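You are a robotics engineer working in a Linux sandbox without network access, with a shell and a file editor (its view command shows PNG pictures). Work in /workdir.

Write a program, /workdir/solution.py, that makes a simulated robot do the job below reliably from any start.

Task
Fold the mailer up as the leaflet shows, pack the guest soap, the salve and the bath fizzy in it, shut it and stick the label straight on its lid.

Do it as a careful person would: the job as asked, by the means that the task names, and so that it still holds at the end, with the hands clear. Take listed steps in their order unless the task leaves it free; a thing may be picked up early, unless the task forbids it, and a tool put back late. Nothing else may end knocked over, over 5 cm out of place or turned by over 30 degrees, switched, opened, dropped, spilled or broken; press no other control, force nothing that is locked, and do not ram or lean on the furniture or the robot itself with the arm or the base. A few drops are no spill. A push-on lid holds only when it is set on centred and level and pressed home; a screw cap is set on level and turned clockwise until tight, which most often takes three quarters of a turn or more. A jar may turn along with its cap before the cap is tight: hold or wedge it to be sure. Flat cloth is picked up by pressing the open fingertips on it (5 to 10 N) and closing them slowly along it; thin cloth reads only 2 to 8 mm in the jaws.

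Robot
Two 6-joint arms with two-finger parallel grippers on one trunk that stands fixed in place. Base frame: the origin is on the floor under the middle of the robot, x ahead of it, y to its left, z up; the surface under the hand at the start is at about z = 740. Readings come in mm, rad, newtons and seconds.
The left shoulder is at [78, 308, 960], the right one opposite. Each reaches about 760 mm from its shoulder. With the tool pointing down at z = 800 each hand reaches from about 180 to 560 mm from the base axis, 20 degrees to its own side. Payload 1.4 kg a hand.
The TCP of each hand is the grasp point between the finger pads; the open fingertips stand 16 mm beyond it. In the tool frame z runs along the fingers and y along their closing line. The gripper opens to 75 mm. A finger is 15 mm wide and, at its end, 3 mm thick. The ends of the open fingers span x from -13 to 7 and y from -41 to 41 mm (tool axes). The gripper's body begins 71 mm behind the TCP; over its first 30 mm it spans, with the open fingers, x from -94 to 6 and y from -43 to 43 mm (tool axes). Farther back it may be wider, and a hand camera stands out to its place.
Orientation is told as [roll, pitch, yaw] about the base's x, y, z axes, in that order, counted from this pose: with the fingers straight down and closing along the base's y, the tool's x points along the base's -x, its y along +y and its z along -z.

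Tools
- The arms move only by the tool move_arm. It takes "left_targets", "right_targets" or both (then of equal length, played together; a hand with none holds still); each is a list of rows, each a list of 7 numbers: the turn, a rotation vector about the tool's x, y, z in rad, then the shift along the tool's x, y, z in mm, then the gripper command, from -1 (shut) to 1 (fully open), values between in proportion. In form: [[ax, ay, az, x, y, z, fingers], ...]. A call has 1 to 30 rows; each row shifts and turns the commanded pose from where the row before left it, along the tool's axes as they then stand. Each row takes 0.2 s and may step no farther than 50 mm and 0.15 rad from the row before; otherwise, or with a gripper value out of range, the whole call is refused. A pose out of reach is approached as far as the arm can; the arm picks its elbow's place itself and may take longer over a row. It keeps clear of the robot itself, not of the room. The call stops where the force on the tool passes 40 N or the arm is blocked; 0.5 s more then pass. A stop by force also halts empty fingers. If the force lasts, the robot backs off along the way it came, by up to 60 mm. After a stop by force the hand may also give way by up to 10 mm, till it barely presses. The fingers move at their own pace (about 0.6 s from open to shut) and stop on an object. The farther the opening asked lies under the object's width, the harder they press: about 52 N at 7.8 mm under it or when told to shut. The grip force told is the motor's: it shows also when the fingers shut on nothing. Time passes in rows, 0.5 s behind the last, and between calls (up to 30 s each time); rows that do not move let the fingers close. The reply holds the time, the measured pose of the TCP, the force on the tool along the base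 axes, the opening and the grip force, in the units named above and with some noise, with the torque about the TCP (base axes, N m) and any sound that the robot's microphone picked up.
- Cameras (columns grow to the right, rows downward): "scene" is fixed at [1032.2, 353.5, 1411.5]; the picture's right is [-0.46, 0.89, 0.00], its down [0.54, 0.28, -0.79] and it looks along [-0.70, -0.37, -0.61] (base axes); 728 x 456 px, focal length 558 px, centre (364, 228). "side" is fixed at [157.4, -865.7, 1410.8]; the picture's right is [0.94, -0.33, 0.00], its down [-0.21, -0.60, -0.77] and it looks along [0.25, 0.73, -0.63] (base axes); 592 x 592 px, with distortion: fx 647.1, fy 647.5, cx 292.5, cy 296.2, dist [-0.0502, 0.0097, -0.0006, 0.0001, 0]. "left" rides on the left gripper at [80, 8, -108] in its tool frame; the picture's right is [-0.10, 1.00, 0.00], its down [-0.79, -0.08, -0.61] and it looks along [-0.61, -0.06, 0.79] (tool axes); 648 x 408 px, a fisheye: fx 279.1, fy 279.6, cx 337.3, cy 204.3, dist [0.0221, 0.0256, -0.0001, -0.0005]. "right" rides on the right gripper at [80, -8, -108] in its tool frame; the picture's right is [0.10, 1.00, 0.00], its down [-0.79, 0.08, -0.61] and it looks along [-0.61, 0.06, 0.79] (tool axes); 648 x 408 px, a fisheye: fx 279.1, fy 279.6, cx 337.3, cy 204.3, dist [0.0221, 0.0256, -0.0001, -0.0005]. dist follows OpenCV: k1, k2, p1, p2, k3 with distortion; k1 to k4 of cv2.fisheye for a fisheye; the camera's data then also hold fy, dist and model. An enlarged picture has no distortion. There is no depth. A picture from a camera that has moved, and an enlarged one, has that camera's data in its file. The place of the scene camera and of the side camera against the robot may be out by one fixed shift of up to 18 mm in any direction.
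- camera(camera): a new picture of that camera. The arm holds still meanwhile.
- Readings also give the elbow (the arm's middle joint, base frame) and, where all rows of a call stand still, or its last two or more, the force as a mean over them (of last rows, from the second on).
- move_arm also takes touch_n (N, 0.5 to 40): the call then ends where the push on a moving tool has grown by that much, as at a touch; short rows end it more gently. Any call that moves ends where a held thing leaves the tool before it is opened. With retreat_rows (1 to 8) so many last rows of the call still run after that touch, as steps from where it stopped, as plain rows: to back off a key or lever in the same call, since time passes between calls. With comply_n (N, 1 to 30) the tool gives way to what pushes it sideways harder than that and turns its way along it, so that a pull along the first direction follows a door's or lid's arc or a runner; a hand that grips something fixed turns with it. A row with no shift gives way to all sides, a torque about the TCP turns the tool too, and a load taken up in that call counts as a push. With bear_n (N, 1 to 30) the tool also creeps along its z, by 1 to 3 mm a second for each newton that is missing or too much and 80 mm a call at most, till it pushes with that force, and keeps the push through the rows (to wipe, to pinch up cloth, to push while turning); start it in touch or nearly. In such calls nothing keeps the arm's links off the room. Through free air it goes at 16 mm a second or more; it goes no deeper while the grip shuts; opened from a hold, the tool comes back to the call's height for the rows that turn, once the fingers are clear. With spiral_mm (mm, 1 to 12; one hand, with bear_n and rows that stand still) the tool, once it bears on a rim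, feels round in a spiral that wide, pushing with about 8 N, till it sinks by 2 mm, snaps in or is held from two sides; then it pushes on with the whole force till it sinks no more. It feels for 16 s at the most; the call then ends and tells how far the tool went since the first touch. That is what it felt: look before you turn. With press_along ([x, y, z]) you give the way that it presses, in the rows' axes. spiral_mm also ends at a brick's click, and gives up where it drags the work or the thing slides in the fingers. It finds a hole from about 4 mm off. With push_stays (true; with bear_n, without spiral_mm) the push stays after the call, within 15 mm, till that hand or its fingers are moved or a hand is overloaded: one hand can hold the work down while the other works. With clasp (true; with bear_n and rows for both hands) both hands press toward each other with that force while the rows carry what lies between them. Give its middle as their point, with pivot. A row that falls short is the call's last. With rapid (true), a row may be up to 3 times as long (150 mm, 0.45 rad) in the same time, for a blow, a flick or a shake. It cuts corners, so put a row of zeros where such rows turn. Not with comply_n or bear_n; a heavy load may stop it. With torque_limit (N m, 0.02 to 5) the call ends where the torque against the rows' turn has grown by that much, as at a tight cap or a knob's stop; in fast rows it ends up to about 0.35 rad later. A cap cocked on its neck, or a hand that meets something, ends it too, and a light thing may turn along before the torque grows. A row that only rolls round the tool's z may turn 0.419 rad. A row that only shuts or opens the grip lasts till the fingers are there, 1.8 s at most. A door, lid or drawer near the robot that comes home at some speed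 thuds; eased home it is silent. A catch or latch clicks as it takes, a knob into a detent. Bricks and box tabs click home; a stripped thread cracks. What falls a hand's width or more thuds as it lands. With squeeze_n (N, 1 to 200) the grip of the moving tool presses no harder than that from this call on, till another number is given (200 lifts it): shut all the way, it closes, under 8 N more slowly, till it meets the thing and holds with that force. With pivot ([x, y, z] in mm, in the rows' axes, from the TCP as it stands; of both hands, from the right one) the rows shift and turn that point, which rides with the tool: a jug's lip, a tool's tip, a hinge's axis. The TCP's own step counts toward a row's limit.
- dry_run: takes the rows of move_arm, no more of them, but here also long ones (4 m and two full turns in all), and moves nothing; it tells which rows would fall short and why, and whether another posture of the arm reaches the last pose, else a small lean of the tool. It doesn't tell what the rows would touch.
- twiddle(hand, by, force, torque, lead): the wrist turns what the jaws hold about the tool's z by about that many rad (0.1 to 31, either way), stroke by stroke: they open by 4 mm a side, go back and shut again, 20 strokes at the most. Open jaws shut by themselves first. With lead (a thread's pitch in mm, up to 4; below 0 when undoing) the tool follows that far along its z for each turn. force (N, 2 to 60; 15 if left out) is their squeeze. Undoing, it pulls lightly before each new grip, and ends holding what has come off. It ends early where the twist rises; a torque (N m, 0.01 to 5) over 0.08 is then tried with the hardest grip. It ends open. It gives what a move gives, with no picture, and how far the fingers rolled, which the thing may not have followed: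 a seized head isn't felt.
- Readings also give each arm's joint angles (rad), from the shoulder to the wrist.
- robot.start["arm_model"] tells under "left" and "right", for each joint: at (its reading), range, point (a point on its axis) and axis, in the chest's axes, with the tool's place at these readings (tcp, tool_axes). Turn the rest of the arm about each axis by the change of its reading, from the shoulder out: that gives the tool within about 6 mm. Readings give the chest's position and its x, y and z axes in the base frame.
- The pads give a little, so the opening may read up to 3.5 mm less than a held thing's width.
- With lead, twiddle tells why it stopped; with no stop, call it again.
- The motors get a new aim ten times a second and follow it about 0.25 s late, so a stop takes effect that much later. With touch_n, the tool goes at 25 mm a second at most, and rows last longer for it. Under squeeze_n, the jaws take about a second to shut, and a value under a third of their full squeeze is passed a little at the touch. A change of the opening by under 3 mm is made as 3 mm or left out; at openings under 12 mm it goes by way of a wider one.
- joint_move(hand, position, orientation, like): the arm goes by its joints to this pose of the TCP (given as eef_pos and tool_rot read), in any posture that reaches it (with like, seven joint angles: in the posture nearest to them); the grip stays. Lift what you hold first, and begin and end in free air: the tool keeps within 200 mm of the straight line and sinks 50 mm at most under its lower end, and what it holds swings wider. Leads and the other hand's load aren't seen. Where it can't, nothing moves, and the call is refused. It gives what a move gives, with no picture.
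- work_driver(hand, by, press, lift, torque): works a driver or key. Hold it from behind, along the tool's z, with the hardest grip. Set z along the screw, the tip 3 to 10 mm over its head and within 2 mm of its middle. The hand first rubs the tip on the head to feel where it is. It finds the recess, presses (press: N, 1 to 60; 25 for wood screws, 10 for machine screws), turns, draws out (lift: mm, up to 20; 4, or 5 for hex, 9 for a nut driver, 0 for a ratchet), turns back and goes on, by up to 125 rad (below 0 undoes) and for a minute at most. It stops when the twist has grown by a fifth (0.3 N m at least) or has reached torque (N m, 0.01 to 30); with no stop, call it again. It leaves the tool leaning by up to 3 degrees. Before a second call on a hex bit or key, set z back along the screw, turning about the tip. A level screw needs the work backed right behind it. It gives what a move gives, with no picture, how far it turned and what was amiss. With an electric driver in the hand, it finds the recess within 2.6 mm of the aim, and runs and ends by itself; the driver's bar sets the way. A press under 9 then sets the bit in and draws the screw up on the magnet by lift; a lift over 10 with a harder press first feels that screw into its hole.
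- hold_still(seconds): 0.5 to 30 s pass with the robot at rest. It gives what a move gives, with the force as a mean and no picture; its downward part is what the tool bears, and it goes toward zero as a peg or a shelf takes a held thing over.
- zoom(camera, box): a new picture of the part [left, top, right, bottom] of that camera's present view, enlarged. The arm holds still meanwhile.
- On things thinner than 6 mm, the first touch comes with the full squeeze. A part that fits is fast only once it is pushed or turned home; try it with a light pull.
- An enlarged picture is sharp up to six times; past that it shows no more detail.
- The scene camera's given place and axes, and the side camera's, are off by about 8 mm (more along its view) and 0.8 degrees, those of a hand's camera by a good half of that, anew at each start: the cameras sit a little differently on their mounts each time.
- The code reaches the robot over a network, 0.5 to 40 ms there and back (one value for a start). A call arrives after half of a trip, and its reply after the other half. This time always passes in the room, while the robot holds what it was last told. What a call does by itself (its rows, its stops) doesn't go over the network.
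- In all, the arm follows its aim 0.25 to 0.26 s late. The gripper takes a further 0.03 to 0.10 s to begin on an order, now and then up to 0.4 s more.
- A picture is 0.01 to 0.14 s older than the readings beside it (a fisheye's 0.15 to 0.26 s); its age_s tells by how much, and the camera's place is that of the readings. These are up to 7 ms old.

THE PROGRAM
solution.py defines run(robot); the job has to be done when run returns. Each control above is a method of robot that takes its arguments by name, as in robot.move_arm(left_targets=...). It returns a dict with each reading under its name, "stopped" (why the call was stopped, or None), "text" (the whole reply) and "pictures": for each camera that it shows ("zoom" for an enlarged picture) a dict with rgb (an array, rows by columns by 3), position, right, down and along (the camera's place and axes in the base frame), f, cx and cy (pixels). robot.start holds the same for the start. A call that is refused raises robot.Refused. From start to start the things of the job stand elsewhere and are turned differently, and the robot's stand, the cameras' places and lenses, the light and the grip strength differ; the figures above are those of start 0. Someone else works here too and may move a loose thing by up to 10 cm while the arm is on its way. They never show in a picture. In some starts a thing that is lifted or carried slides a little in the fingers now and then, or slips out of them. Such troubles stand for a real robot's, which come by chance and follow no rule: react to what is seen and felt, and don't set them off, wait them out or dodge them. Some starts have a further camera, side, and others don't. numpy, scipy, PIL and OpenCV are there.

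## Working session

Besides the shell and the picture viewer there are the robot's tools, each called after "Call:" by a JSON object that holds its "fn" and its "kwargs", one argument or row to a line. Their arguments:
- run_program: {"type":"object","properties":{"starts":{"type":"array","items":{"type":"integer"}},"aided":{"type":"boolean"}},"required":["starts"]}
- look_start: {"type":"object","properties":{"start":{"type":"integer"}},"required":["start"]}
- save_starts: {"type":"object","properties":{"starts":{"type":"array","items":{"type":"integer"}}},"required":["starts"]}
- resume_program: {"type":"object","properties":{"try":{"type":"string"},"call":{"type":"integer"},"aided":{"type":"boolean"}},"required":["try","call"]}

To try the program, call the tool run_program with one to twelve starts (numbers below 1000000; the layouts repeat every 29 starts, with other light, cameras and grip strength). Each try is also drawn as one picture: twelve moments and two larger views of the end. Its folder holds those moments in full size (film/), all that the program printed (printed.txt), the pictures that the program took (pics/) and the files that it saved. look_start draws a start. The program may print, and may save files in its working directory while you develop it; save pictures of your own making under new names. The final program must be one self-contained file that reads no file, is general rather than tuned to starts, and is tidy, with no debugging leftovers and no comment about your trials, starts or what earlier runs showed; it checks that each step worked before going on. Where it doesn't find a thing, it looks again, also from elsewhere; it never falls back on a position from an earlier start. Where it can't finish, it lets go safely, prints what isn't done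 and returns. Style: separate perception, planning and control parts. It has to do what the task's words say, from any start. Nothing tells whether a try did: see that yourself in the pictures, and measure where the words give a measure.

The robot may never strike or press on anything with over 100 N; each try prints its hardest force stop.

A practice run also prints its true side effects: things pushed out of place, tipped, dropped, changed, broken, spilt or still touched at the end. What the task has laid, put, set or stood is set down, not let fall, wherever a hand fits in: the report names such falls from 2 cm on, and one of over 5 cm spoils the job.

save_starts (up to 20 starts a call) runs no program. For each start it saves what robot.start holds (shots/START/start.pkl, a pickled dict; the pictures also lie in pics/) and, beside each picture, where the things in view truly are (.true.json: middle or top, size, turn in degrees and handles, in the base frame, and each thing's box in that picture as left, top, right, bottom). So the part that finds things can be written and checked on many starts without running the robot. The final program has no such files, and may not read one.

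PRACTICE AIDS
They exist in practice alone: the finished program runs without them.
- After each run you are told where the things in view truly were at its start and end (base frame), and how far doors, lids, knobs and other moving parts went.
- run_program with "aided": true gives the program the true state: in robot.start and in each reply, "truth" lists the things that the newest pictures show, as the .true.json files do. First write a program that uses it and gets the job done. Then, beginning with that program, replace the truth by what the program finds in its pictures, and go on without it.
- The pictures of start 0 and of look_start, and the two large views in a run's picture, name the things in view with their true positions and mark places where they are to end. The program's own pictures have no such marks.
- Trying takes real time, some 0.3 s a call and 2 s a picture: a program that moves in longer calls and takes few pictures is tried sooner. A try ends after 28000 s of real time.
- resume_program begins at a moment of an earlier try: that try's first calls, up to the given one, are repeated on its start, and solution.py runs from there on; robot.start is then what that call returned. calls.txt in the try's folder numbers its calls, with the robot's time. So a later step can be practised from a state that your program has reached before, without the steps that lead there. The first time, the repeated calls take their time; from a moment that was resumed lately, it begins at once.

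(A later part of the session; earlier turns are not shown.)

```bash
cd /workdir && wc -l src/*.py exp/dev.py && cat lg.sh
```

```text
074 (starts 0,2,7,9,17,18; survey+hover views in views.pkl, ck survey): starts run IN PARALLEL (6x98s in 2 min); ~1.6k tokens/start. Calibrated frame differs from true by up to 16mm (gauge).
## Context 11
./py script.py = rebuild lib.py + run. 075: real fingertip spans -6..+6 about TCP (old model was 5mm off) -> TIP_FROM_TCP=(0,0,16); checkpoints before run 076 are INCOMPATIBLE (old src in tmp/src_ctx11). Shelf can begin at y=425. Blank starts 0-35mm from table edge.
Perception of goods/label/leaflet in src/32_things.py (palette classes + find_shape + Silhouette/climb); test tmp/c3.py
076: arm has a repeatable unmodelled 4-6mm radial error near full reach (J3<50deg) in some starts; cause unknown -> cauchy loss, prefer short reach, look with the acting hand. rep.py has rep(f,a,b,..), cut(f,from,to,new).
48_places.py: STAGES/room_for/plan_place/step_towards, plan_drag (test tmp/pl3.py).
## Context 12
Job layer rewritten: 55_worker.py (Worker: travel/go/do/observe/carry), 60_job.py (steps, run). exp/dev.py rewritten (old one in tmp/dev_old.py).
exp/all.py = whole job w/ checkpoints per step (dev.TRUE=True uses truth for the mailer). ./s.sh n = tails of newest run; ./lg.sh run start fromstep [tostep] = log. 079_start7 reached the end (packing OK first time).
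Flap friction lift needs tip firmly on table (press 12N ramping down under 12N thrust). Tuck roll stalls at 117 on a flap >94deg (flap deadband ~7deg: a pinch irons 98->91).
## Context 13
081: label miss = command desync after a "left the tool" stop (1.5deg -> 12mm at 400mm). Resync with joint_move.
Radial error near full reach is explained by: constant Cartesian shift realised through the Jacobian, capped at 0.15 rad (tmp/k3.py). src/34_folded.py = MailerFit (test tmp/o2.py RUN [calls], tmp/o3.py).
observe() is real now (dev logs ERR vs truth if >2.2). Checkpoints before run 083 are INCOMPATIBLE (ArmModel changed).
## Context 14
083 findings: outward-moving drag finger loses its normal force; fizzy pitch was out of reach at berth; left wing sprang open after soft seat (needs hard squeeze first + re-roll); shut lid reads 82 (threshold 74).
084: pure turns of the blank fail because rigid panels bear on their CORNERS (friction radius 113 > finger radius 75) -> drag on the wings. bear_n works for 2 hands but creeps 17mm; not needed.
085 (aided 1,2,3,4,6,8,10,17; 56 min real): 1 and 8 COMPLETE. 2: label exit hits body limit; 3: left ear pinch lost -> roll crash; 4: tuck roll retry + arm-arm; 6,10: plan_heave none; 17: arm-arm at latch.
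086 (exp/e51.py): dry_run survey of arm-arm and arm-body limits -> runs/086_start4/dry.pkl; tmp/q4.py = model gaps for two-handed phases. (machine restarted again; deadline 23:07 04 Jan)
   109 src/00_head.py
    74 src/10_mailer.py
   175 src/20_arm.py
   218 src/30_view.py
   132 src/32_things.py
   120 src/34_folded.py
    81 src/40_plan.py
   148 src/42_room.py
   384 src/45_folds.py
    54 src/46_goods.py
    76 src/47_pack.py
    69 src/48_places.py
   141 src/50_control.py
   177 src/55_worker.py
   552 src/60_job.py
   148 exp/dev.py
  2658 total
#!/bin/bash
# lg.sh run start [from] [to]
A=1; [ -n "$3" ] && A="/= $3/"
sed -n "$A,/= ${4:-zzz}/p" /workdir/runs/$1_start$2/log.txt | grep -av 'pinned\|moved -\?[01],-\?[01],-\?0   ' | sed 's/-0\b\([^.]\)/0\1/g; s/| off -\?[01],-\?[01],0 z[01] tilt0//; s/ z[01] tilt0//; s/ 0\.[0-9]s$//; s/|  |/|/; s/ t[0-9]\+ / /; s/the commanded pose is now.*//; s/|\s*$//' | cut -c1-150
```

```bash
cd /workdir && cat src/60_job.py
```

```text
# ======================================================================================
# The job
# ======================================================================================

class Job(Worker):
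    """The steps of the job."""

    def __init__(self, robot):
        super().__init__(robot)
        self.goods = {}
        self.label = None

    def survey(self):
        """Find the flat blank, and calibrate the arms and the cameras on it."""
        rig = self.rig
        self.rest()
        for _ in attempts("the flat mailer can't be measured"):
            before = {camera: self.look(camera) for camera in rig.lenses}
            self.box, shots = find_blank(before.values()), []
            for hand in HANDS:
                for goal in survey_poses(hand, self.box):
                    self.travel({hand: goal})
                    shots.append((hand, self.look(hand), rig.read(hand)))
                self.rest(hand)
            sightings = [(hand, read, locate_camera(view, self.box)) for hand, view, read in shots]
            sightings = [sighting for sighting in sightings if sighting[2] is not None]
            if len(sightings) > 0.7 * len(shots) and same_blank(before["scene"], self.look("scene")):
                break
        rays = {hand: fingertip_ray([view for name, view, _ in shots if name == hand], rig.models[hand].mount)
                for hand in HANDS}
        self.box = calibrate(rig.models, sightings, rays, self.box)
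        for camera in rig.fixed:
            view = rig.look(camera, apply(self.box, 1.2 * mailer_points({})))
            seen = locate_camera(view, self.box)
            if seen is not None:
                rig.fixed[camera] = self.box @ seen @ inverse(view.pose)
        for hand, view, read in shots:
            view.pose = rig.models[hand].camera_on(rig.models[hand].true_pose(read))
        views = [view for _, view, _ in shots]
        self.room.set_leaflet(find_leaflet(views, self.box))
        self.room.table_edge = find_table_edge(views + [*map(self.look, rig.fixed)], self.box)
        for hand, model in rig.models.items():
            self.room.misread[hand] = model.misread(grip((300, -100 * SIDE[hand], TABLE_Z + 40), 180, (-25, 0)))

    def search(self, hand, find, names):
        """The frames of these things, as a hand's camera sees them from above."""
        spots = [(x, -SIDE[hand] * y, TABLE_Z) for y in (300, 150) for x in (450, 300, 600)]
        found = find([self.look(camera) for camera in (hand, *self.rig.fixed)])
        for spot in spots:
            likely = [np.mean([frame[:3, 3] for frame in found.values()], 0)] if found else []
            for point in likely + [np.array(spot)]:
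                self.travel({hand: viewing_pose(self.room, hand, point, self.obstacles(hand))})
                found = find([self.look(hand)])
                if all(name in found for name in names):
                    return found
        raise Failure("can't find the " + " and the ".join(name for name in names if name not in found))

    def locate_goods(self, names):
        def region(points):
            return self.room.within_bounds(points) & (np.linalg.norm((points - self.box[:3, 3])[..., :2], axis=-1) > 40)

        self.goods = self.search("left", lambda views: find_goods(views, names, region), names)
        self.room.blocks |= {name: (self.goods[name], 0, GOODS[name]) for name in names}

    def explore(self):
        self.locate_goods(GOODS)
        self.label = self.search("right", find_label, ["label"])["label"]
        self.room.furnish(self.label, self.goods)

    def place_blank(self):
        """Drag the flat blank to where the arms can work on it."""
        goal = plan_place(self.room, self.box, "flat", "walls")
        wanted = min(22, room_for(self.room, "flat", goal).min())
        self.observe()
        for attempt in range(9):
            turn = abs(place_of(inverse(goal) @ self.box)[2])
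            if room_for(self.room, "flat", self.box).min() > wanted - 1.5 * attempt and turn < 5 + attempt:
                break
            self.drag(plan_drag(self.room, self.box, step_towards(self.room, self.box, goal)))
            self.observe()
        require(room_for(self.room, "flat", self.box).min() > 0, "the flat mailer can't be brought within reach")
        self.rest()

    def take_flap(self, hold):
        """The flat flap is bent up by friction, till a finger fits under it."""
        lift, lower = lift_flap()
        scoop = scoop_flap() + [holding_flap(*hold, 14), holding_flap(*hold)]
        for _ in attempts("the lid's flap doesn't come up", 5):
            with self.pinned("left", [(x, 172) for x in (30, 50, 70)], lift + scoop, against=(-1, 0)):
                self.do("right", brace_flap())
                self.go("right", lift, 30)
                self.rig.wait(3)
                self.go("right", lower + scoop)
            if self.holds("right", 4, 3):
                break
            self.let_go("right", FORK, 50, 0)

    def heave(self, start, bent, slack):
        """The back wall is bent up by the lid's flap."""
        stroke = swing_lid(start, bent)
        with self.pinned("left", [(10, -20)], stroke, {"back": bent[0]}):
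            self.go("right", stroke)
            self.rig.wait(SETTING_TIME)
            self.go("right", swing_lid(bent, slack, effort=0), 80)
        self.angles |= {"back": slack[0], "right flap": slack[1]}
        self.rest("left")

    def start_back_wall(self):
        """Bend the back wall up and pull the mailer to where there is more room; returns the hold on the flap."""
        goal = self.better_place("walls", "ears")
        flat, bent, slack, _ = plan_heave(self.room, "right", self.box, self.box if goal is None else goal)
        self.take_flap(flat)
        self.heave(flat, bent, slack)
        self.carry("right", goal, 0)
        return slack

    def catch_wall(self, slack, leant):
        """Leant back by its lid, the mailer lifts its front wall into the left hand; returns whether that holds it."""
        catch = catch_front_wall()
        self.approach("left", catch[0])
        self.go("right", [holding_flap(*leant).but((0, 0, 10))])
        self.angles |= {"pitch": 13, "roll": -2, "back": leant[0] + 13, "right flap": leant[1]}
        self.observe("left", "pitch", "roll", "back")
        self.angles |= {"pitch": 0, "roll": 0, "front": 25, "back": leant[0] + 15, "right flap": 24}
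        self.go("left", catch[:3])
        self.go_both({"left": catch[3:] + [anchor_front_wall(62)], "right": [holding_flap(*slack).but((0, 6, 0))]})
        return self.holds("left", 5, 4)

    def set_walls(self):
        """Each hand in turn bends its wall past square, while the other one holds the mailer down."""
        start, bent, slack = plan_second_heave(self.room, "right", self.box)
        self.go("right", 2 * [self.last["right"].but(opening=36)] + regrip_flap(start))
        if not self.holds("right"):
            return False
        self.go("right", swing_lid(start, bent))
        self.rig.wait(SETTING_TIME)
        self.go("right", swing_lid(bent, slack, effort=0), 80)
        self.rig.wait(5 * SETTING_TIME)
        self.go("right", leave_flap(slack), 80)
        self.go("left", [anchor_front_wall(104)])
        self.rig.wait(SETTING_TIME)
        self.go("left", [anchor_front_wall(62)])
        self.angles |= {"back": 58, "front": 56, "right flap": 6}
        return True

    def raise_walls(self):
        hold, place = self.start_back_wall(), self.box
        for attempt in attempts("the front and back walls don't stay up", 4):
            if attempt:
                hold = (self.angles["back"], 55, hold[2])
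                self.do("right", retake_flap(hold, self.angles["right flap"]))
                require(self.holds("right"), "the lid's flap was missed")
                self.carry("right", place, 0)
            _, bent, slack, leant = plan_heave(self.room, "right", place, place, hold[0], hold[2:])
            if slack[0] > hold[0] + 3:
                self.heave(hold, bent, slack)
                hold = slack
            if not (self.catch_wall((hold[0], *slack[1:]), (hold[0] - 25, *leant[1:])) and self.set_walls()):
                self.let_go("right", FORK, 40, 0)
            self.leave_front_wall()
            self.observe("left", "front", "back")
            if min(self.angles["front"], self.angles["back"]) > 42:
                break

    def take_front_wall(self):
        wall = self.angles["front"]
        around = holding_front(max(wall, 68), opening=36)
        around = around.but(holding_front(wall).pose[:3, 3] - around.pose[:3, 3])
        self.do("left", [around.but((0, -4, 0), back=45), around.but((0, -4, 0)), around.but(opening=0.0)])
        require(self.holds("left"), "the front wall was missed")
        self.go("left", [holding_front(100).but((0, 0, 5))])
        self.carry("left", self.better_place("ears", "right side", "left side"), 0)
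        self.go("left", [holding_front(90).but(force=2 * DOWN)])
        self.angles["front"] = 88

    def leave_front_wall(self):
        held = self.last["left"].but(force=np.zeros(3))
        self.go("left", [held] + [held.but((0, -4, 0), back, opening=44) for back in (0, 40)], 80)

    def fold_ears(self, hand, degrees):
        for wall in ("front", "back"):
            self.line_up(hand, fold_ear(wall, self.angles[wall], degrees)[0][0], "back")
            push, leave = fold_ear(wall, self.angles[wall], degrees)
            self.go(hand, push)
            self.rig.wait(SETTING_TIME)
            self.go(hand, leave, 80)
            self.angles[f"{hand} {wall} ear"] = sprung_back(degrees)

    def press_ears(self):
        """The right hand bears down on both right ears, and so holds both walls up."""
        self.line_up("right", stand_back_wall(52)[0], "back")
        slack, more = self.angles["back"], 0.0
        for attempt in attempts("the back wall doesn't stand up straight", 4):
            stroke = stand_back_wall(slack, more)
            self.go("right", stroke[:2])
            self.go("right", stroke[2:], 30)
            self.angles["back"] = HELD_BACK_WALL
            self.observe(None, "back")
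            if abs(HELD_BACK_WALL - self.angles["back"]) < 1.8 + 0.6 * attempt:
                break
            more += np.clip(0.8 * (HELD_BACK_WALL - self.angles["back"]), -4, 4)
            self.go("right", stroke[:0:-1])

    def fold_right_ears(self):
        self.take_front_wall()
        self.fold_ears("right", OVERFOLD)
        self.press_ears()
        self.leave_front_wall()

    def fold_left_ears(self):
        self.fold_ears("left", 132)
        self.do("left", take_ears())
        require(self.holds("left"), "the left ears were missed")
        self.withdraw("right", (0, 0, 5), (30, 0, 50))
        self.angles |= {"left front ear": 90, "left back ear": 90}

    def raise_side(self, hand):
        """The holding hand tips the box, so that this hand can take the wing's end and bend the wing up."""
        holder, scoop = OTHER[hand], scoop_wing()
        self.check_walls(hand, scoop[0])
        level = self.last[holder]
        self.go(holder, placed(turn_about((98, 0, 0), (0, 1, 0), 9), [level]))
        self.go(hand, scoop[1:3])
        self.go_both({hand: scoop[3:], holder: [level]})
        require(self.holds(hand), f"the {hand} wing was missed")
        for attempt in attempts(f"the {hand} wing doesn't get past the lid's flap"):
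            with contextlib.suppress(Blocked):
                self.go(hand, raise_wing(12 * attempt))
            if self.held_off(hand, RIGHTWARD) < 9:
                break
            self.go(hand, raise_wing(12 * attempt)[4::-1])
        self.rig.wait(SETTING_TIME)
        self.go(hand, leave_wing(), 80)
        self.angles |= {f"{hand} outer": 53, f"{hand} top": 6, f"{hand} inner": 8}

    def check_walls(self, hand, step):
        self.line_up(hand, step, "back")
        require(self.angles["back"] > 72 and self.rig.gap(OTHER[hand]) > 1, "the front and back walls aren't held up")
        self.angles["back"] = 87

    def roll_side(self, hand, stroke):
        self.check_walls(hand, stroke[0])
        self.go(hand, stroke)
        for attempt in attempts(f"the {hand} inner wall doesn't roll in"):
            for step in squeeze_wing(4 * attempt):
                with contextlib.suppress(Blocked):
                    self.go(hand, [step], 20)
            if self.holds(hand, DOUBLE_WALL - 1.3 + attempt, 2 + attempt):
                break
        self.angles |= {f"{hand} {part}": 90 for part in ("outer", "top", "inner", "front ear", "back ear")}

    def seat_side(self, hand):
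        """The fingers slide down the double wall, so that friction pushes its tabs into their slots."""
        with contextlib.suppress(Blocked):
            for squeeze, newtons in ((12, 0), (12, 10), (12, 20), (19, 28), (19, 36)):
                if not self.rig.clicked:
                    self.go(hand, [holding_side(newtons)], 20, squeeze_n=squeeze)

    def stays_up(self, hand):
        """Let go of a double wall, and see whether its tabs keep it up."""
        self.let_go(hand)
        self.approach(hand, pressing_side(0)[0])
        folded = dict(self.angles)
        self.angles |= {f"{hand} outer": 51, f"{hand} top": 45, f"{hand} inner": 64}
        self.observe(None, f"{hand} outer")
        if self.angles[f"{hand} outer"] < 62:
            return False
        self.angles = folded
        return True

    def latch_side(self, hand):
        self.do(hand, pressing_side(0)[:2])
        with contextlib.suppress(Blocked):
            self.go(hand, pressing_side(33)[2:], 20)
            self.rig.wait(3)
        self.withdraw(hand, (0, 0, 5), (0, 0, 40))

    def fold_side(self, hand):
        """Bend a wing up and roll it in till its tabs click."""
        self.raise_side(hand)
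        self.rig.clicked = False
        self.roll_side(hand, roll_wing())
        self.seat_side(hand)
        for attempt in attempts(f"the {hand} wall's tabs don't click home", 7):
            if self.rig.clicked:
                break
            if not self.stays_up(hand):
                self.roll_side(hand, roll_wing_again())
            elif attempt % 2:
                self.hold_side(hand)
            else:
                self.latch_side(hand)
                continue
            self.seat_side(hand)

    def hold_side(self, hand):
        self.do(hand, take_side())
        require(self.holds(hand, DOUBLE_WALL, 3), f"the box's {hand} side was missed")

    def fold_right_side(self):
        self.carry("left", self.better_place("right side", "left side"))
        self.fold_side("right")
        self.let_go("right")
        self.hold_side("right")
        self.let_go("left")

    def fold_left_side(self):
        self.carry("right", self.better_place("left side", "packing"))
        self.fold_side("left")
        self.let_go("left")
        self.let_go("right", 30)
        self.rest()

    def move_box(self, *stages):
        goal = self.better_place(*stages)
        if goal is not None:
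            self.hold_side("right")
            self.carry("right", goal)
            self.let_go("right", 30)
            self.rest("right")
            self.observe()

    def feel_floor(self, tip, floor):
        """The open left hand sinks till it bears on a floor; returns by how much it was higher than thought."""
        rig = self.rig
        with contextlib.suppress(Blocked):
            rig.move({"left": [(pose((0, 0, up)) @ tip, 70) for up in (35, 4)]}, 60)
            for depth in range(0, 29, 4):
                before = rig.tip("left")[2, 3]
                rig.move({"left": [(pose((0, 0, -depth)) @ tip, 70)] * 2})
                if depth and before - rig.tip("left")[2, 3] < 1.8 or rig.force("left")[2] > 28:
                    break
        return np.clip(floor - 1 - finger_edges(rig.tip("left"), 70)[:, 2].min(), -5, 18)

    def pick(self, name, pitches):
        """Take a good from where it lies; returns the pitch with which to set it down, or None."""
        rig, expected = self.rig, self.goods[name]
        tip, pitch = plan_pick(self.room, "left", name, self.goods, pitches, self.obstacles("left"))
        hold = inverse(expected) @ tip
        self.travel({"left": pose((0, 0, 55)) @ tip}, 70)
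        view = self.look("left")
        seen = fit_thing([view], name, expected)
        if seen is None or separation(seen, expected)[0] > 20:
            return None
        error = (0, 0, self.feel_floor(seen @ hold, expected[2, 3]))
        rig.models["left"].correct(rig.read("left"), error)
        view.pose = pose(error) @ view.pose
        surer = fit_thing([view], name, seen)
        tip = (seen if surer is None else surer) @ hold
        rig.move({"left": [(tip, 70)] * 3}, 60)
        rig.move({"left": [(tip, 0.0)]}, squeeze_n=10)
        rig.move({"left": [(pose((0, 0, up)) @ tip, 0.0) for up in (0, 0, 85)]}, 80)
        return pitch if self.holds("left", GOOD_WIDTH, 5) else None

    def set_down(self, x, pitch):
        """Carry the held good to its berth; returns whether it got there."""
        low = setting_down(x, pitch)
        self.travel({"left": self.path("left", [low.but((0, 0, 80))])[0][0]}, speed=120)
        self.observe("left")
        if not self.holds("left", GOOD_WIDTH, 5):
            return False
        self.go("left", [low.but((0, 0, up)) for up in (70, 0)])
        arrived = self.holds("left", GOOD_WIDTH, 5)
        self.go("left", [low.but((0, 0, up), opening=58) for up in (0, 0, 0, 85)], 70)
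        return arrived

    def pack_good(self, name, x, pitches):
        for _ in attempts(f"the {name} isn't packed", 5):
            pitch = self.pick(name, reachable_pitches(self.room, "left", self.box, x, pitches))
            with self.room.loaded("left", [(0, 0, -4, 1.3 * GOODS[name][0])]):
                if pitch is not None and self.set_down(x, pitch):
                    break
            self.locate_goods(list(self.goods))
        del self.goods[name], self.room.blocks[name]

    def pack(self):
        self.move_box("packing", "lid")
        for name, (x, pitches) in zip(GOODS, BERTHS):
            self.pack_good(name, x, pitches)
        self.rest("left")

    def fold_flap(self, hand):
        """The other hand clamps the lid while this one folds a flap; it ends pinching the flap."""
        self.do(OTHER[hand], clamp_tuck())
        require(self.holds(OTHER[hand]), "the tuck was missed")
        for attempt in attempts(f"the {hand} flap doesn't stay folded"):
            push, leave = fold_ear("lid", 89, 158 + 4 * attempt)
            self.do(hand, push)
            self.rig.wait(SETTING_TIME)
            self.go(hand, leave, 80)
            self.angles[f"{hand} flap"] = 95
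            self.observe(hand, f"{hand} flap")
            if self.angles[f"{hand} flap"] > 89 - attempt:
                break
        self.pinch_flap(hand, 91)

    def pinch_flap(self, hand, angle):
        self.do(hand, with_lid(self.angles.get("lid", 0), square_flap(angle)))
        require(self.holds(hand), f"the {hand} flap was missed")
        self.angles[f"{hand} flap"] = angle

    def release_flap(self, hand):
        apart = self.last[hand].but(opening=20)
        self.go(hand, [apart, apart, apart.but(back=55)], 120)
        self.rest(hand)

    def fold_flaps(self):
        self.move_box("lid")
        self.fold_flap("right")
        self.go("left", [clamp_tuck()[index] for index in (1, 1, 0)], 100)
        self.rest("left")
        self.release_flap("right")
        self.fold_flap("left")

    def fold_tuck(self):
        self.go("right", [self.last["right"].but(opening=14, force=np.zeros(3)), holding_tuck(0, 0, 35, opening=14)]
                + 2 * [holding_tuck(0, 0, 35)])
        require(self.holds("right"), "the tuck was missed")
        self.go("right", [holding_tuck(0, tuck, 35) for tuck in np.linspace(0, 80, 5)])
        self.rig.wait(3)
        slack = holding_tuck(0, 44, 35)
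        self.go("right", [slack, slack.but(opening=36), slack.but(back=55, opening=36)])
        self.angles["tuck"] = 44

    def start_lid(self):
        """Roll the tuck in and start the flaps into the box; returns by how much they have to be reset for that."""
        roll, swing = with_lid(self.angles.get("lid", 0), roll_tuck()), lower_lid()[:3]
        self.do("right", roll)
        if self.held_off("right", -DOWN) > 8:
            self.go("right", roll[::-1])
            self.release_flap("left")
            return -3
        self.release_flap("left")
        self.go("right", swing)
        self.angles |= {"lid": 42, "tuck": 142}
        self.observe(None, "lid", "pitch")
        if self.angles.pop("pitch") < -6 or self.angles["lid"] < 30:
            self.go("right", swing[::-1])
            self.let_go("right", 70, 60, 20)
            self.rest("right")
            return 3
        return 0

    def shut_lid(self):
        for _ in attempts("the flaps are in the lid's way"):
            reset = self.start_lid()
            if not reset:
                break
            self.angles |= {"lid": 0, "tuck": 75}
            self.observe(None, "lid", "tuck")
            self.pinch_flap("right", self.angles["right flap"] + reset)
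            self.release_flap("right")
            self.pinch_flap("left", self.angles["left flap"] + reset)
        self.go("right", lower_lid()[3:])
        self.rig.wait(3)
        self.withdraw("right", (0, 0, 10), (0, 0, 110))
        self.angles |= {"lid": 90, "tuck": 115}

    def press_lid_home(self):
        self.observe(None, "lid")
        for _ in attempts("the lid doesn't stay shut"):
            require(self.angles["lid"] > 55, "the tuck has sprung out of the box")
            self.go("right", press_lid(self.angles["lid"]))
            self.rig.wait(3)
            self.withdraw("right", (0, 0, 10), (0, 0, 110))
            self.angles["lid"] = 90
            self.observe(None, "lid")
            if self.angles["lid"] > 75:
                break
        self.rest("right")

    def face_label_hand(self):
        """Turn the shut box till the right hand can lay the label straight on it; returns the holds for that."""
        for _ in attempts("the lid is out of reach for the label", 5):
            space, *holds = plan_label(self.room, self.label, self.box)
            turned = {hand: plan_label(self.room, self.label, moved(self.box, 0, 10, 15 * SIDE[hand]))[0] for hand in HANDS}
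            hand = max(turned, key=turned.get)
            if space > min(16, turned[hand] - 2):
                return holds
            self.do(hand, nudge())
            self.rest(hand)
            self.observe()

    def peel_label(self):
        """Take the label off its feeder by its free end; returns the hold with which to lay it."""
        for _ in attempts("the label's feeder doesn't stay in its place"):
            self.label = self.search("right", find_label, ["label"])["label"]
            self.room.set_feeder(self.label)
            take, lay = self.face_label_hand()
            self.approach("right", placed(inverse(self.box) @ self.label, take_label(take))[0])
            seen = sight_thing(self.look("right"), "label", self.label)
            if seen is not None and separation(seen, self.label)[0] < 15:
                self.go("right", placed(inverse(self.box) @ seen, take_label(take)))
                return lay

    def fetch_label(self):
        """Bring the label over the lid and see how it hangs in the fingers; returns the stroke that lays it."""
        for _ in attempts("the label doesn't come off its feeder"):
            hold = self.peel_label()
            with self.room.loaded("right", label_balls(hold)):
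                self.line_up("right", placed(LABEL_SPOT, lay_label(hold))[0])
            self.travel({"left": facing_pose(self.room, self.rig.tip("right") @ hanging_label(hold), self.obstacles("left"))})
            self.observe("left")
            hanging = self.rig.tip("right") @ hanging_label(hold)
            seen = fit_thing([self.look("left")], "loose label", hanging)
            if seen is not None:
                return placed(label_aim(inverse(seen) @ hanging), lay_label(hold))
            self.rest("left")

    def stick_label(self):
        stroke = self.fetch_label()
        self.go("right", stroke[:2])
        self.go("right", stroke[2:], 30)
        self.approach("left", dab(30)[0].but((0, 0, 30)))
        self.go("left", dab(30)[:2])
        self.go("right", leave_label(stroke[-1]), 20)
        self.withdraw("right", (20, 0, 30))
        self.rest("right")
        self.go("left", dab(30)[2:] + dab(13) + dab(-9) + dab(-31))
        self.withdraw("left", (0, 0, 40))
        self.rest("left")

    def check_label(self):
        spot = apply(self.box, LABEL_SPOT[:3, 3])
        self.travel({"right": viewing_pose(self.room, "right", spot, self.obstacles("right"), 170)})
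        self.observe("right")
        seen = fit_thing([self.look("right")], "loose label", self.box @ LABEL_SPOT)
        self.rest("right")
        require(seen is not None and (np.abs(place_of(inverse(self.box @ LABEL_SPOT) @ seen)) < (20, 10, 6)).all(),
                "the label isn't straight on the lid")


STEPS = {
    "fold the mailer up": (Job.survey, Job.explore, Job.place_blank, Job.raise_walls, Job.fold_right_ears,
                           Job.fold_left_ears, Job.fold_right_side, Job.fold_left_side),
    "pack the goods": (Job.pack,),
    "shut the lid": (Job.fold_flaps, Job.fold_tuck, Job.shut_lid, Job.press_lid_home),
    "stick the label on": (Job.stick_label, Job.check_label),
}


def run(robot):
    job, undone = Job(robot), list(STEPS)
    try:
        for part, steps in STEPS.items():
            for step in steps:
                step(job)
            undone.remove(part)
        print("Done.")
    except (Failure, robot.Refused) as trouble:
        print(f"Stopped because {trouble}. Not done: {', '.join(undone)}.")
        job.stand_clear()
```

```bash
cd /workdir && cat src/55_worker.py src/50_control.py
```

```text
def attempts(trouble, count=3):
    """The tries for a step; it has failed unless the loop over them is left early."""
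    yield from range(count)
    raise Failure(trouble)


def require(condition, trouble):
    if not condition:
        raise Failure(trouble)


class Worker:
    """Plays strokes on the mailer, and keeps track of where it lies and how far it is folded."""

    def __init__(self, robot):
        self.rig = Rig(robot)
        self.room = Room()
        self.box = on_table(0, 0, 0)
        self.angles = {}
        self.last = {}

    def look(self, camera):
        self.rig.wait()
        return self.rig.look(camera)

    def mailer_views(self):
        self.rig.wait()
        points = apply(self.box, 1.25 * mailer_points(self.angles))
        return {camera: self.rig.look(camera, None if camera in HANDS else points) for camera in self.rig.lenses}

    def observe(self, hand=None, *creases):
        """Measure where the mailer lies, where this hand is beside it, and how these creases stand."""
        for attempt in attempts("the mailer doesn't look as it should", 4):
            fit = MailerFit(self.mailer_views(), self.box, self.angles, creases)
            fit.cover(wide=attempt > 0)
            fit.sharpen()
            box, angles = fit.state(fit.x)
            nearby = separation(box, self.box)[0] < 35
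            self.rebase(box)
            if nearby and fit.fits():
                break
        self.angles |= {name: angles[name] for name in creases}
        if hand:
            self.rig.models[hand].correct(self.rig.read(hand), fit.hand_error(hand, self.rig.tip(hand)))

    def rebase(self, box):
        """The box is found to be here; what the hands were last told stays the same in the room."""
        change = inverse(box) @ self.box
        for hand, step in self.last.items():
            self.last[hand] = for_hand(hand, placed(change, for_hand(hand, [step])))[0]
        self.box = box

    def obstacles(self, hand):
        other = OTHER[hand]
        return np.vstack([self.room.in_the_way(other, self.rig.tip(other), self.rig.gap(other)),
                          mailer_balls(self.box, self.angles)])

    def travel(self, goals, opening=0.0, speed=230, **options):
        """Take hands through free air to these poses; one that is held up sets out anew, with a wider berth."""
        for attempt in attempts("an arm's way is blocked"):
            routes = {hand: self.room.route(hand, self.rig.aim(hand), goal, max(opening, self.rig.gap(hand)),
                                            self.obstacles(hand), 1 + 2 * attempt) for hand, goal in goals.items()}
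            paths = {hand: [(tip, self.rig.opening[hand] if 2 * index + 1 < len(route) else opening)
                            for index, tip in enumerate(route)] for hand, route in routes.items()}
            with contextlib.suppress(Blocked):
                return self.rig.move(paths, speed, **options)

    def rest(self, *hands):
        self.travel({hand: rest_pose(hand) for hand in hands or HANDS})

    def path(self, hand, stroke):
        return [(pushing(hand, self.box @ step.pose, self.box[:3, :3] @ step.force), step.opening)
                for step in for_hand(hand, stroke)]

    def here(self, hand):
        """The waypoint at which a hand has come to rest."""
        step = Waypoint((0, 0, 0), 0, opening=self.rig.opening[hand])
        return for_hand(hand, [step.but(pose=inverse(self.box) @ self.rig.tip(hand))])[0]

    def go_both(self, strokes, speed=50, **options):
        self.last.update({hand: stroke[-1] for hand, stroke in strokes.items()})
        self.rig.move({hand: self.path(hand, stroke) for hand, stroke in strokes.items()}, speed, **options)

    def go(self, hand, stroke, speed=50, **options):
        self.go_both({hand: stroke}, speed, **options)

    def approach(self, hand, step):
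        self.travel({hand: self.path(hand, [step])[0][0]}, step.opening, squeeze_n=200)

    def line_up(self, hand, step, *creases):
        """Travel to a waypoint and look at the mailer from there, till it is found where it was expected."""
        for _ in attempts("the mailer doesn't stay in its place"):
            self.approach(hand, step)
            expected = self.box
            self.observe(hand, *creases)
            if np.dot(separation(expected, self.box), (1, 150)) < 20:
                break

    def do(self, hand, stroke, speed=50, **options):
        self.line_up(hand, stroke[0])
        self.go(hand, stroke, speed, **options)

    def held_off(self, hand, direction):
        """By how much (mm) something keeps a hand from its last waypoint, in this direction."""
        self.rig.wait()
        return (self.here(hand).pose - self.last[hand].pose)[:3, 3] @ direction

    def withdraw(self, hand, *shifts):
        self.go(hand, [self.last[hand].but(shift, force=np.zeros(3)) for shift in shifts], 120)

    def let_go(self, hand, opening=45, back=0, up=75):
        apart = self.here(hand).but((0, 0, 4), opening=opening)
        self.go(hand, [apart] * 3 + [apart.but((0, 0, up), back)], 100)

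    def stand_clear(self):
        """Both hands open and rise, as far as they can."""
        for hand in HANDS:
            with contextlib.suppress(Failure, self.rig.robot.Refused):
                self.let_go(hand, 60)

    def holds(self, hand, thickness=CARD, tolerance=2.0):
        self.rig.wait()
        return abs(self.rig.gap(hand) - thickness) < tolerance

    @contextlib.contextmanager
    def pinned(self, hand, spots, stroke, *folds, against=(0, 0)):
        """This hand holds the mailer down, out of the way of the other's stroke and of these folds."""
        other = OTHER[hand]
        obstacles = np.vstack([mailer_balls(self.box, self.angles | fold) for fold in ({}, *folds)]
                              + [self.room.in_the_way(other, self.box @ step.pose, step.opening)
                                 for step in for_hand(other, stroke)])
        pin = plan_pin(self.room, hand, self.box, spots, obstacles[obstacles[:, 2] > TABLE_Z + 5], against)
        self.approach(hand, pin[0])
        self.go(hand, pin, 80)
        yield
        self.withdraw(hand, (0, 0, 6), (0, 0, 70))

    def drag(self, strokes):
        """Both hands slide the mailer over the table, and make up for what their soft joints lag behind."""
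        self.travel({hand: self.path(hand, stroke)[0][0] for hand, stroke in strokes.items()})
        self.go_both({hand: stroke[1:2] for hand, stroke in strokes.items()}, 100)
        ends = {hand: self.box @ for_hand(hand, stroke)[-3].pose for hand, stroke in strokes.items()}
        with contextlib.suppress(Blocked):
            self.go_both({hand: stroke[2:-2] for hand, stroke in strokes.items()}, 30)
            for _ in range(2):
                self.rig.wait()
                self.rig.move({hand: [(pose((*(end - self.rig.tip(hand))[:2, 3], 0)) @ self.rig.aim(hand), 0.0)]
                               for hand, end in ends.items()}, 30)
        self.lift_off()

    def lift_off(self):
        """The hands stop pulling before they stop pressing, or they would flick the card away."""
        self.rig.wait()
        spots = {hand: self.here(hand) for hand in HANDS}
        self.go_both({hand: [spot.but(force=newtons * DOWN) for newtons in (8, 8, 5, 2, 0)] + [spot.but((0, 0, 6))]
                      for hand, spot in spots.items()}, 20)
        self.go_both({hand: [spot.but((0, 0, 80))] for hand, spot in spots.items()}, 120)

    def better_place(self, *stages):
        """Where the mailer has more room for the first of these stages; None if it does well where it is."""
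        present = room_for(self.room, stages[0], self.box).min()
        if present < 20:
            goal = plan_place(self.room, self.box, *stages)
            if room_for(self.room, stages[0], goal).min() > present + 3:
                return goal
        return None

    def carry(self, hand, goal, lift=5):
        """The hand that holds the mailer takes it to this place, if one is given."""
        if goal is not None:
            held = self.last[hand]
            lifted = held.but((0, 0, lift), force=np.zeros(3))
            self.go(hand, [lifted])
            self.box = goal
            self.go(hand, [lifted, held])


# ======================================================================================
# Control
# ======================================================================================

def read_tip(reply, hand):
    """A hand's fingertip pose as its motors tell it."""
    roll, pitch, yaw = reply[f"{hand}_tool_rot"]
    axes = (rotation((0, 0, yaw)) @ rotation((0, pitch, 0)) @ rotation((roll, 0, 0))
            @ np.diag([-1.0, 1.0, -1.0]))
    return pose(reply[f"{hand}_eef_pos"], axes) @ pose(TIP_FROM_TCP)


class Rig:
    """Moves the hands to true poses and takes pictures whose cameras stand at true poses."""

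    ROW_SECONDS, ROWS_PER_CALL = 0.2, 30

    def __init__(self, robot):
        self.robot = robot
        self.readings = {k: v for k, v in robot.start.items() if k != "pictures"}
        self.lenses = {name: View(picture) for name, picture in robot.start["pictures"].items()}
        self.fixed = {name: np.eye(4) for name in self.lenses if name not in HANDS}
        self.gains = {name: white_balance(view) for name, view in self.lenses.items()}
        self.clicked = False
        self.unsure = set()
        self.command = {hand: self.read(hand) for hand in HANDS}
        self.opening = {hand: FULL_GAP for hand in HANDS}
        self.models = {hand: ArmModel(hand, inverse(self.read(hand)) @ self.lenses[hand].pose)
                       for hand in HANDS}

    def read(self, hand):
        return read_tip(self.readings, hand)

    def tip(self, hand):
        return self.models[hand].true_pose(self.read(hand))

    def aim(self, hand):
        return self.models[hand].true_pose(self.command[hand])

    def gap(self, hand):
        return self.readings[f"{hand}_finger_gap"]

    def force(self, hand):
        return np.array(self.readings[f"{hand}_contact_force"])

    def note(self, reply):
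        self.readings.update({k: v for k, v in reply.items() if k != "pictures"})
        self.clicked |= bool(re.search("^heard.*click", reply["text"], re.MULTILINE))
        return reply["stopped"]

    def camera_pose(self, camera):
        if camera in HANDS:
            return self.models[camera].camera_on(self.tip(camera))
        return self.fixed[camera] @ self.lenses[camera].pose

    def look(self, camera, points=None):
        """A new picture; with points, an enlarged one that just holds them."""
        lens = self.lenses[camera]
        told = self.read(camera) @ self.models[camera].mount if camera in HANDS else lens.pose
        true = self.camera_pose(camera)
        if points is None:
            view = View(self.robot.camera(camera=camera)["pictures"][camera])
        else:
            pixels = lens.pixels(apply(lens.pose @ inverse(true), points))
            low = np.clip(pixels.min(0), 0, lens.size - 24)
            high = np.clip(pixels.max(0), low + 24, lens.size)
            box = [int(v) for v in (*low, *high)]
            view = View(self.robot.zoom(camera=camera, box=box)["pictures"]["zoom"])
        view.pose = true @ inverse(told) @ view.pose
        view.rgb = (view.rgb * self.gains[camera]).astype(np.float32)
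        return view

    def wait(self, seconds=0.5):
        self.note(self.robot.hold_still(seconds=seconds))

    def aim_anew(self, hand):
        """Rows are relative, and a stop leaves it unknown to what; so the aim is then given outright."""
        axes = self.command[hand][:3, :3] @ np.diag([-1.0, 1.0, -1.0])
        angles = np.r_[np.arctan2(axes[2, 1], axes[2, 2]), -np.arcsin(axes[2, 0]), np.arctan2(axes[1, 0], axes[0, 0])]
        with contextlib.suppress(self.robot.Refused):
            if not self.note(self.robot.joint_move(hand=hand, position=apply(self.command[hand], -TIP_FROM_TCP).tolist(),
                                                   orientation=angles.tolist(), like=self.readings[f"{hand}_joint angles"])):
                self.unsure.remove(hand)

    def move(self, paths, speed=150.0, **options):
        """Play a list of (true pose, opening) for one hand or both."""
        aims = subdivide({hand: [(self.aim(hand), self.opening[hand])] + path for hand, path in paths.items()},
                         speed * self.ROW_SECONDS, 0.13)
        aims = {hand: [(within_reach(hand, self.models[hand].read_pose(tip)), opening) for tip, opening in rows]
                for hand, rows in aims.items()}
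        for _ in range(10):
            aims = subdivide({hand: [(self.command[hand], self.opening[hand])] + rows for hand, rows in aims.items()},
                             46, 0.145)
            done = self.play({hand: rows[:self.ROWS_PER_CALL] for hand, rows in aims.items()}, **options)
            aims = {hand: rows[done:] for hand, rows in aims.items()}
            if not any(aims.values()):
                return
        raise Blocked("an arm can't get to its pose")

    def play(self, aims, **options):
        """One call of move_arm through these (read pose, opening) rows; returns how many it got through."""
        targets = {}
        for hand in sorted(self.unsure):
            self.aim_anew(hand)
        for hand, rows in aims.items():
            tcps = [tip @ pose(-TIP_FROM_TCP) for tip, _ in [(self.command[hand], None)] + rows]
            steps = [inverse(a) @ b for a, b in zip(tcps, tcps[1:])]
            targets[f"{hand}_targets"] = [
                [*rotation_vector(step[:3, :3]).tolist(), *step[:3, 3].tolist(),
                 float(np.clip(2 * opening / FULL_GAP - 1, -1, 1))]
                for step, (_, opening) in zip(steps, rows)]
        stopped = self.note(self.robot.move_arm(**targets, **options))
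        cut_short = [int(row) for row in re.findall(r"\brow (\d+)", self.readings["text"])]
        done = max(cut_short, default=len(rows))
        for hand, rows in aims.items():
            self.command[hand], self.opening[hand] = rows[done - 1]
        for hand in HANDS:
            short = f"{hand} hand out of reach" in self.readings["text"]
            if short and separation(self.command[hand], self.read(hand))[0] > 20:
                stopped = stopped or "out of reach"
            if short or stopped and (hand in aims or f"{hand} hand" in stopped):
                self.unsure.add(hand)
                self.command[hand] = self.read(hand)
        if stopped and "left the tool" not in stopped:
            raise Blocked(f"an arm was held up ({stopped})")
        return done


def subdivide(paths, *longest):
    """Rows that lead along paths of (pose, opening) in step, none longer than these mm and rad."""
    rows = {hand: [] for hand in paths}
    for index in range(1, max(map(len, paths.values()))):
        legs = {hand: (path + index * path[-1:])[index - 1:index + 1] for hand, path in paths.items()}
        spans = np.array([separation(start[0], end[0]) for start, end in legs.values()])
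        count = max(1, int(np.ceil((spans / longest).max())))
        for hand, ((start, was), (end, opening)) in legs.items():
            rows[hand] += [(blend(start, end, share), was + share * (opening - was))
                           for share in np.arange(1, count + 1) / count]
    return rows
```

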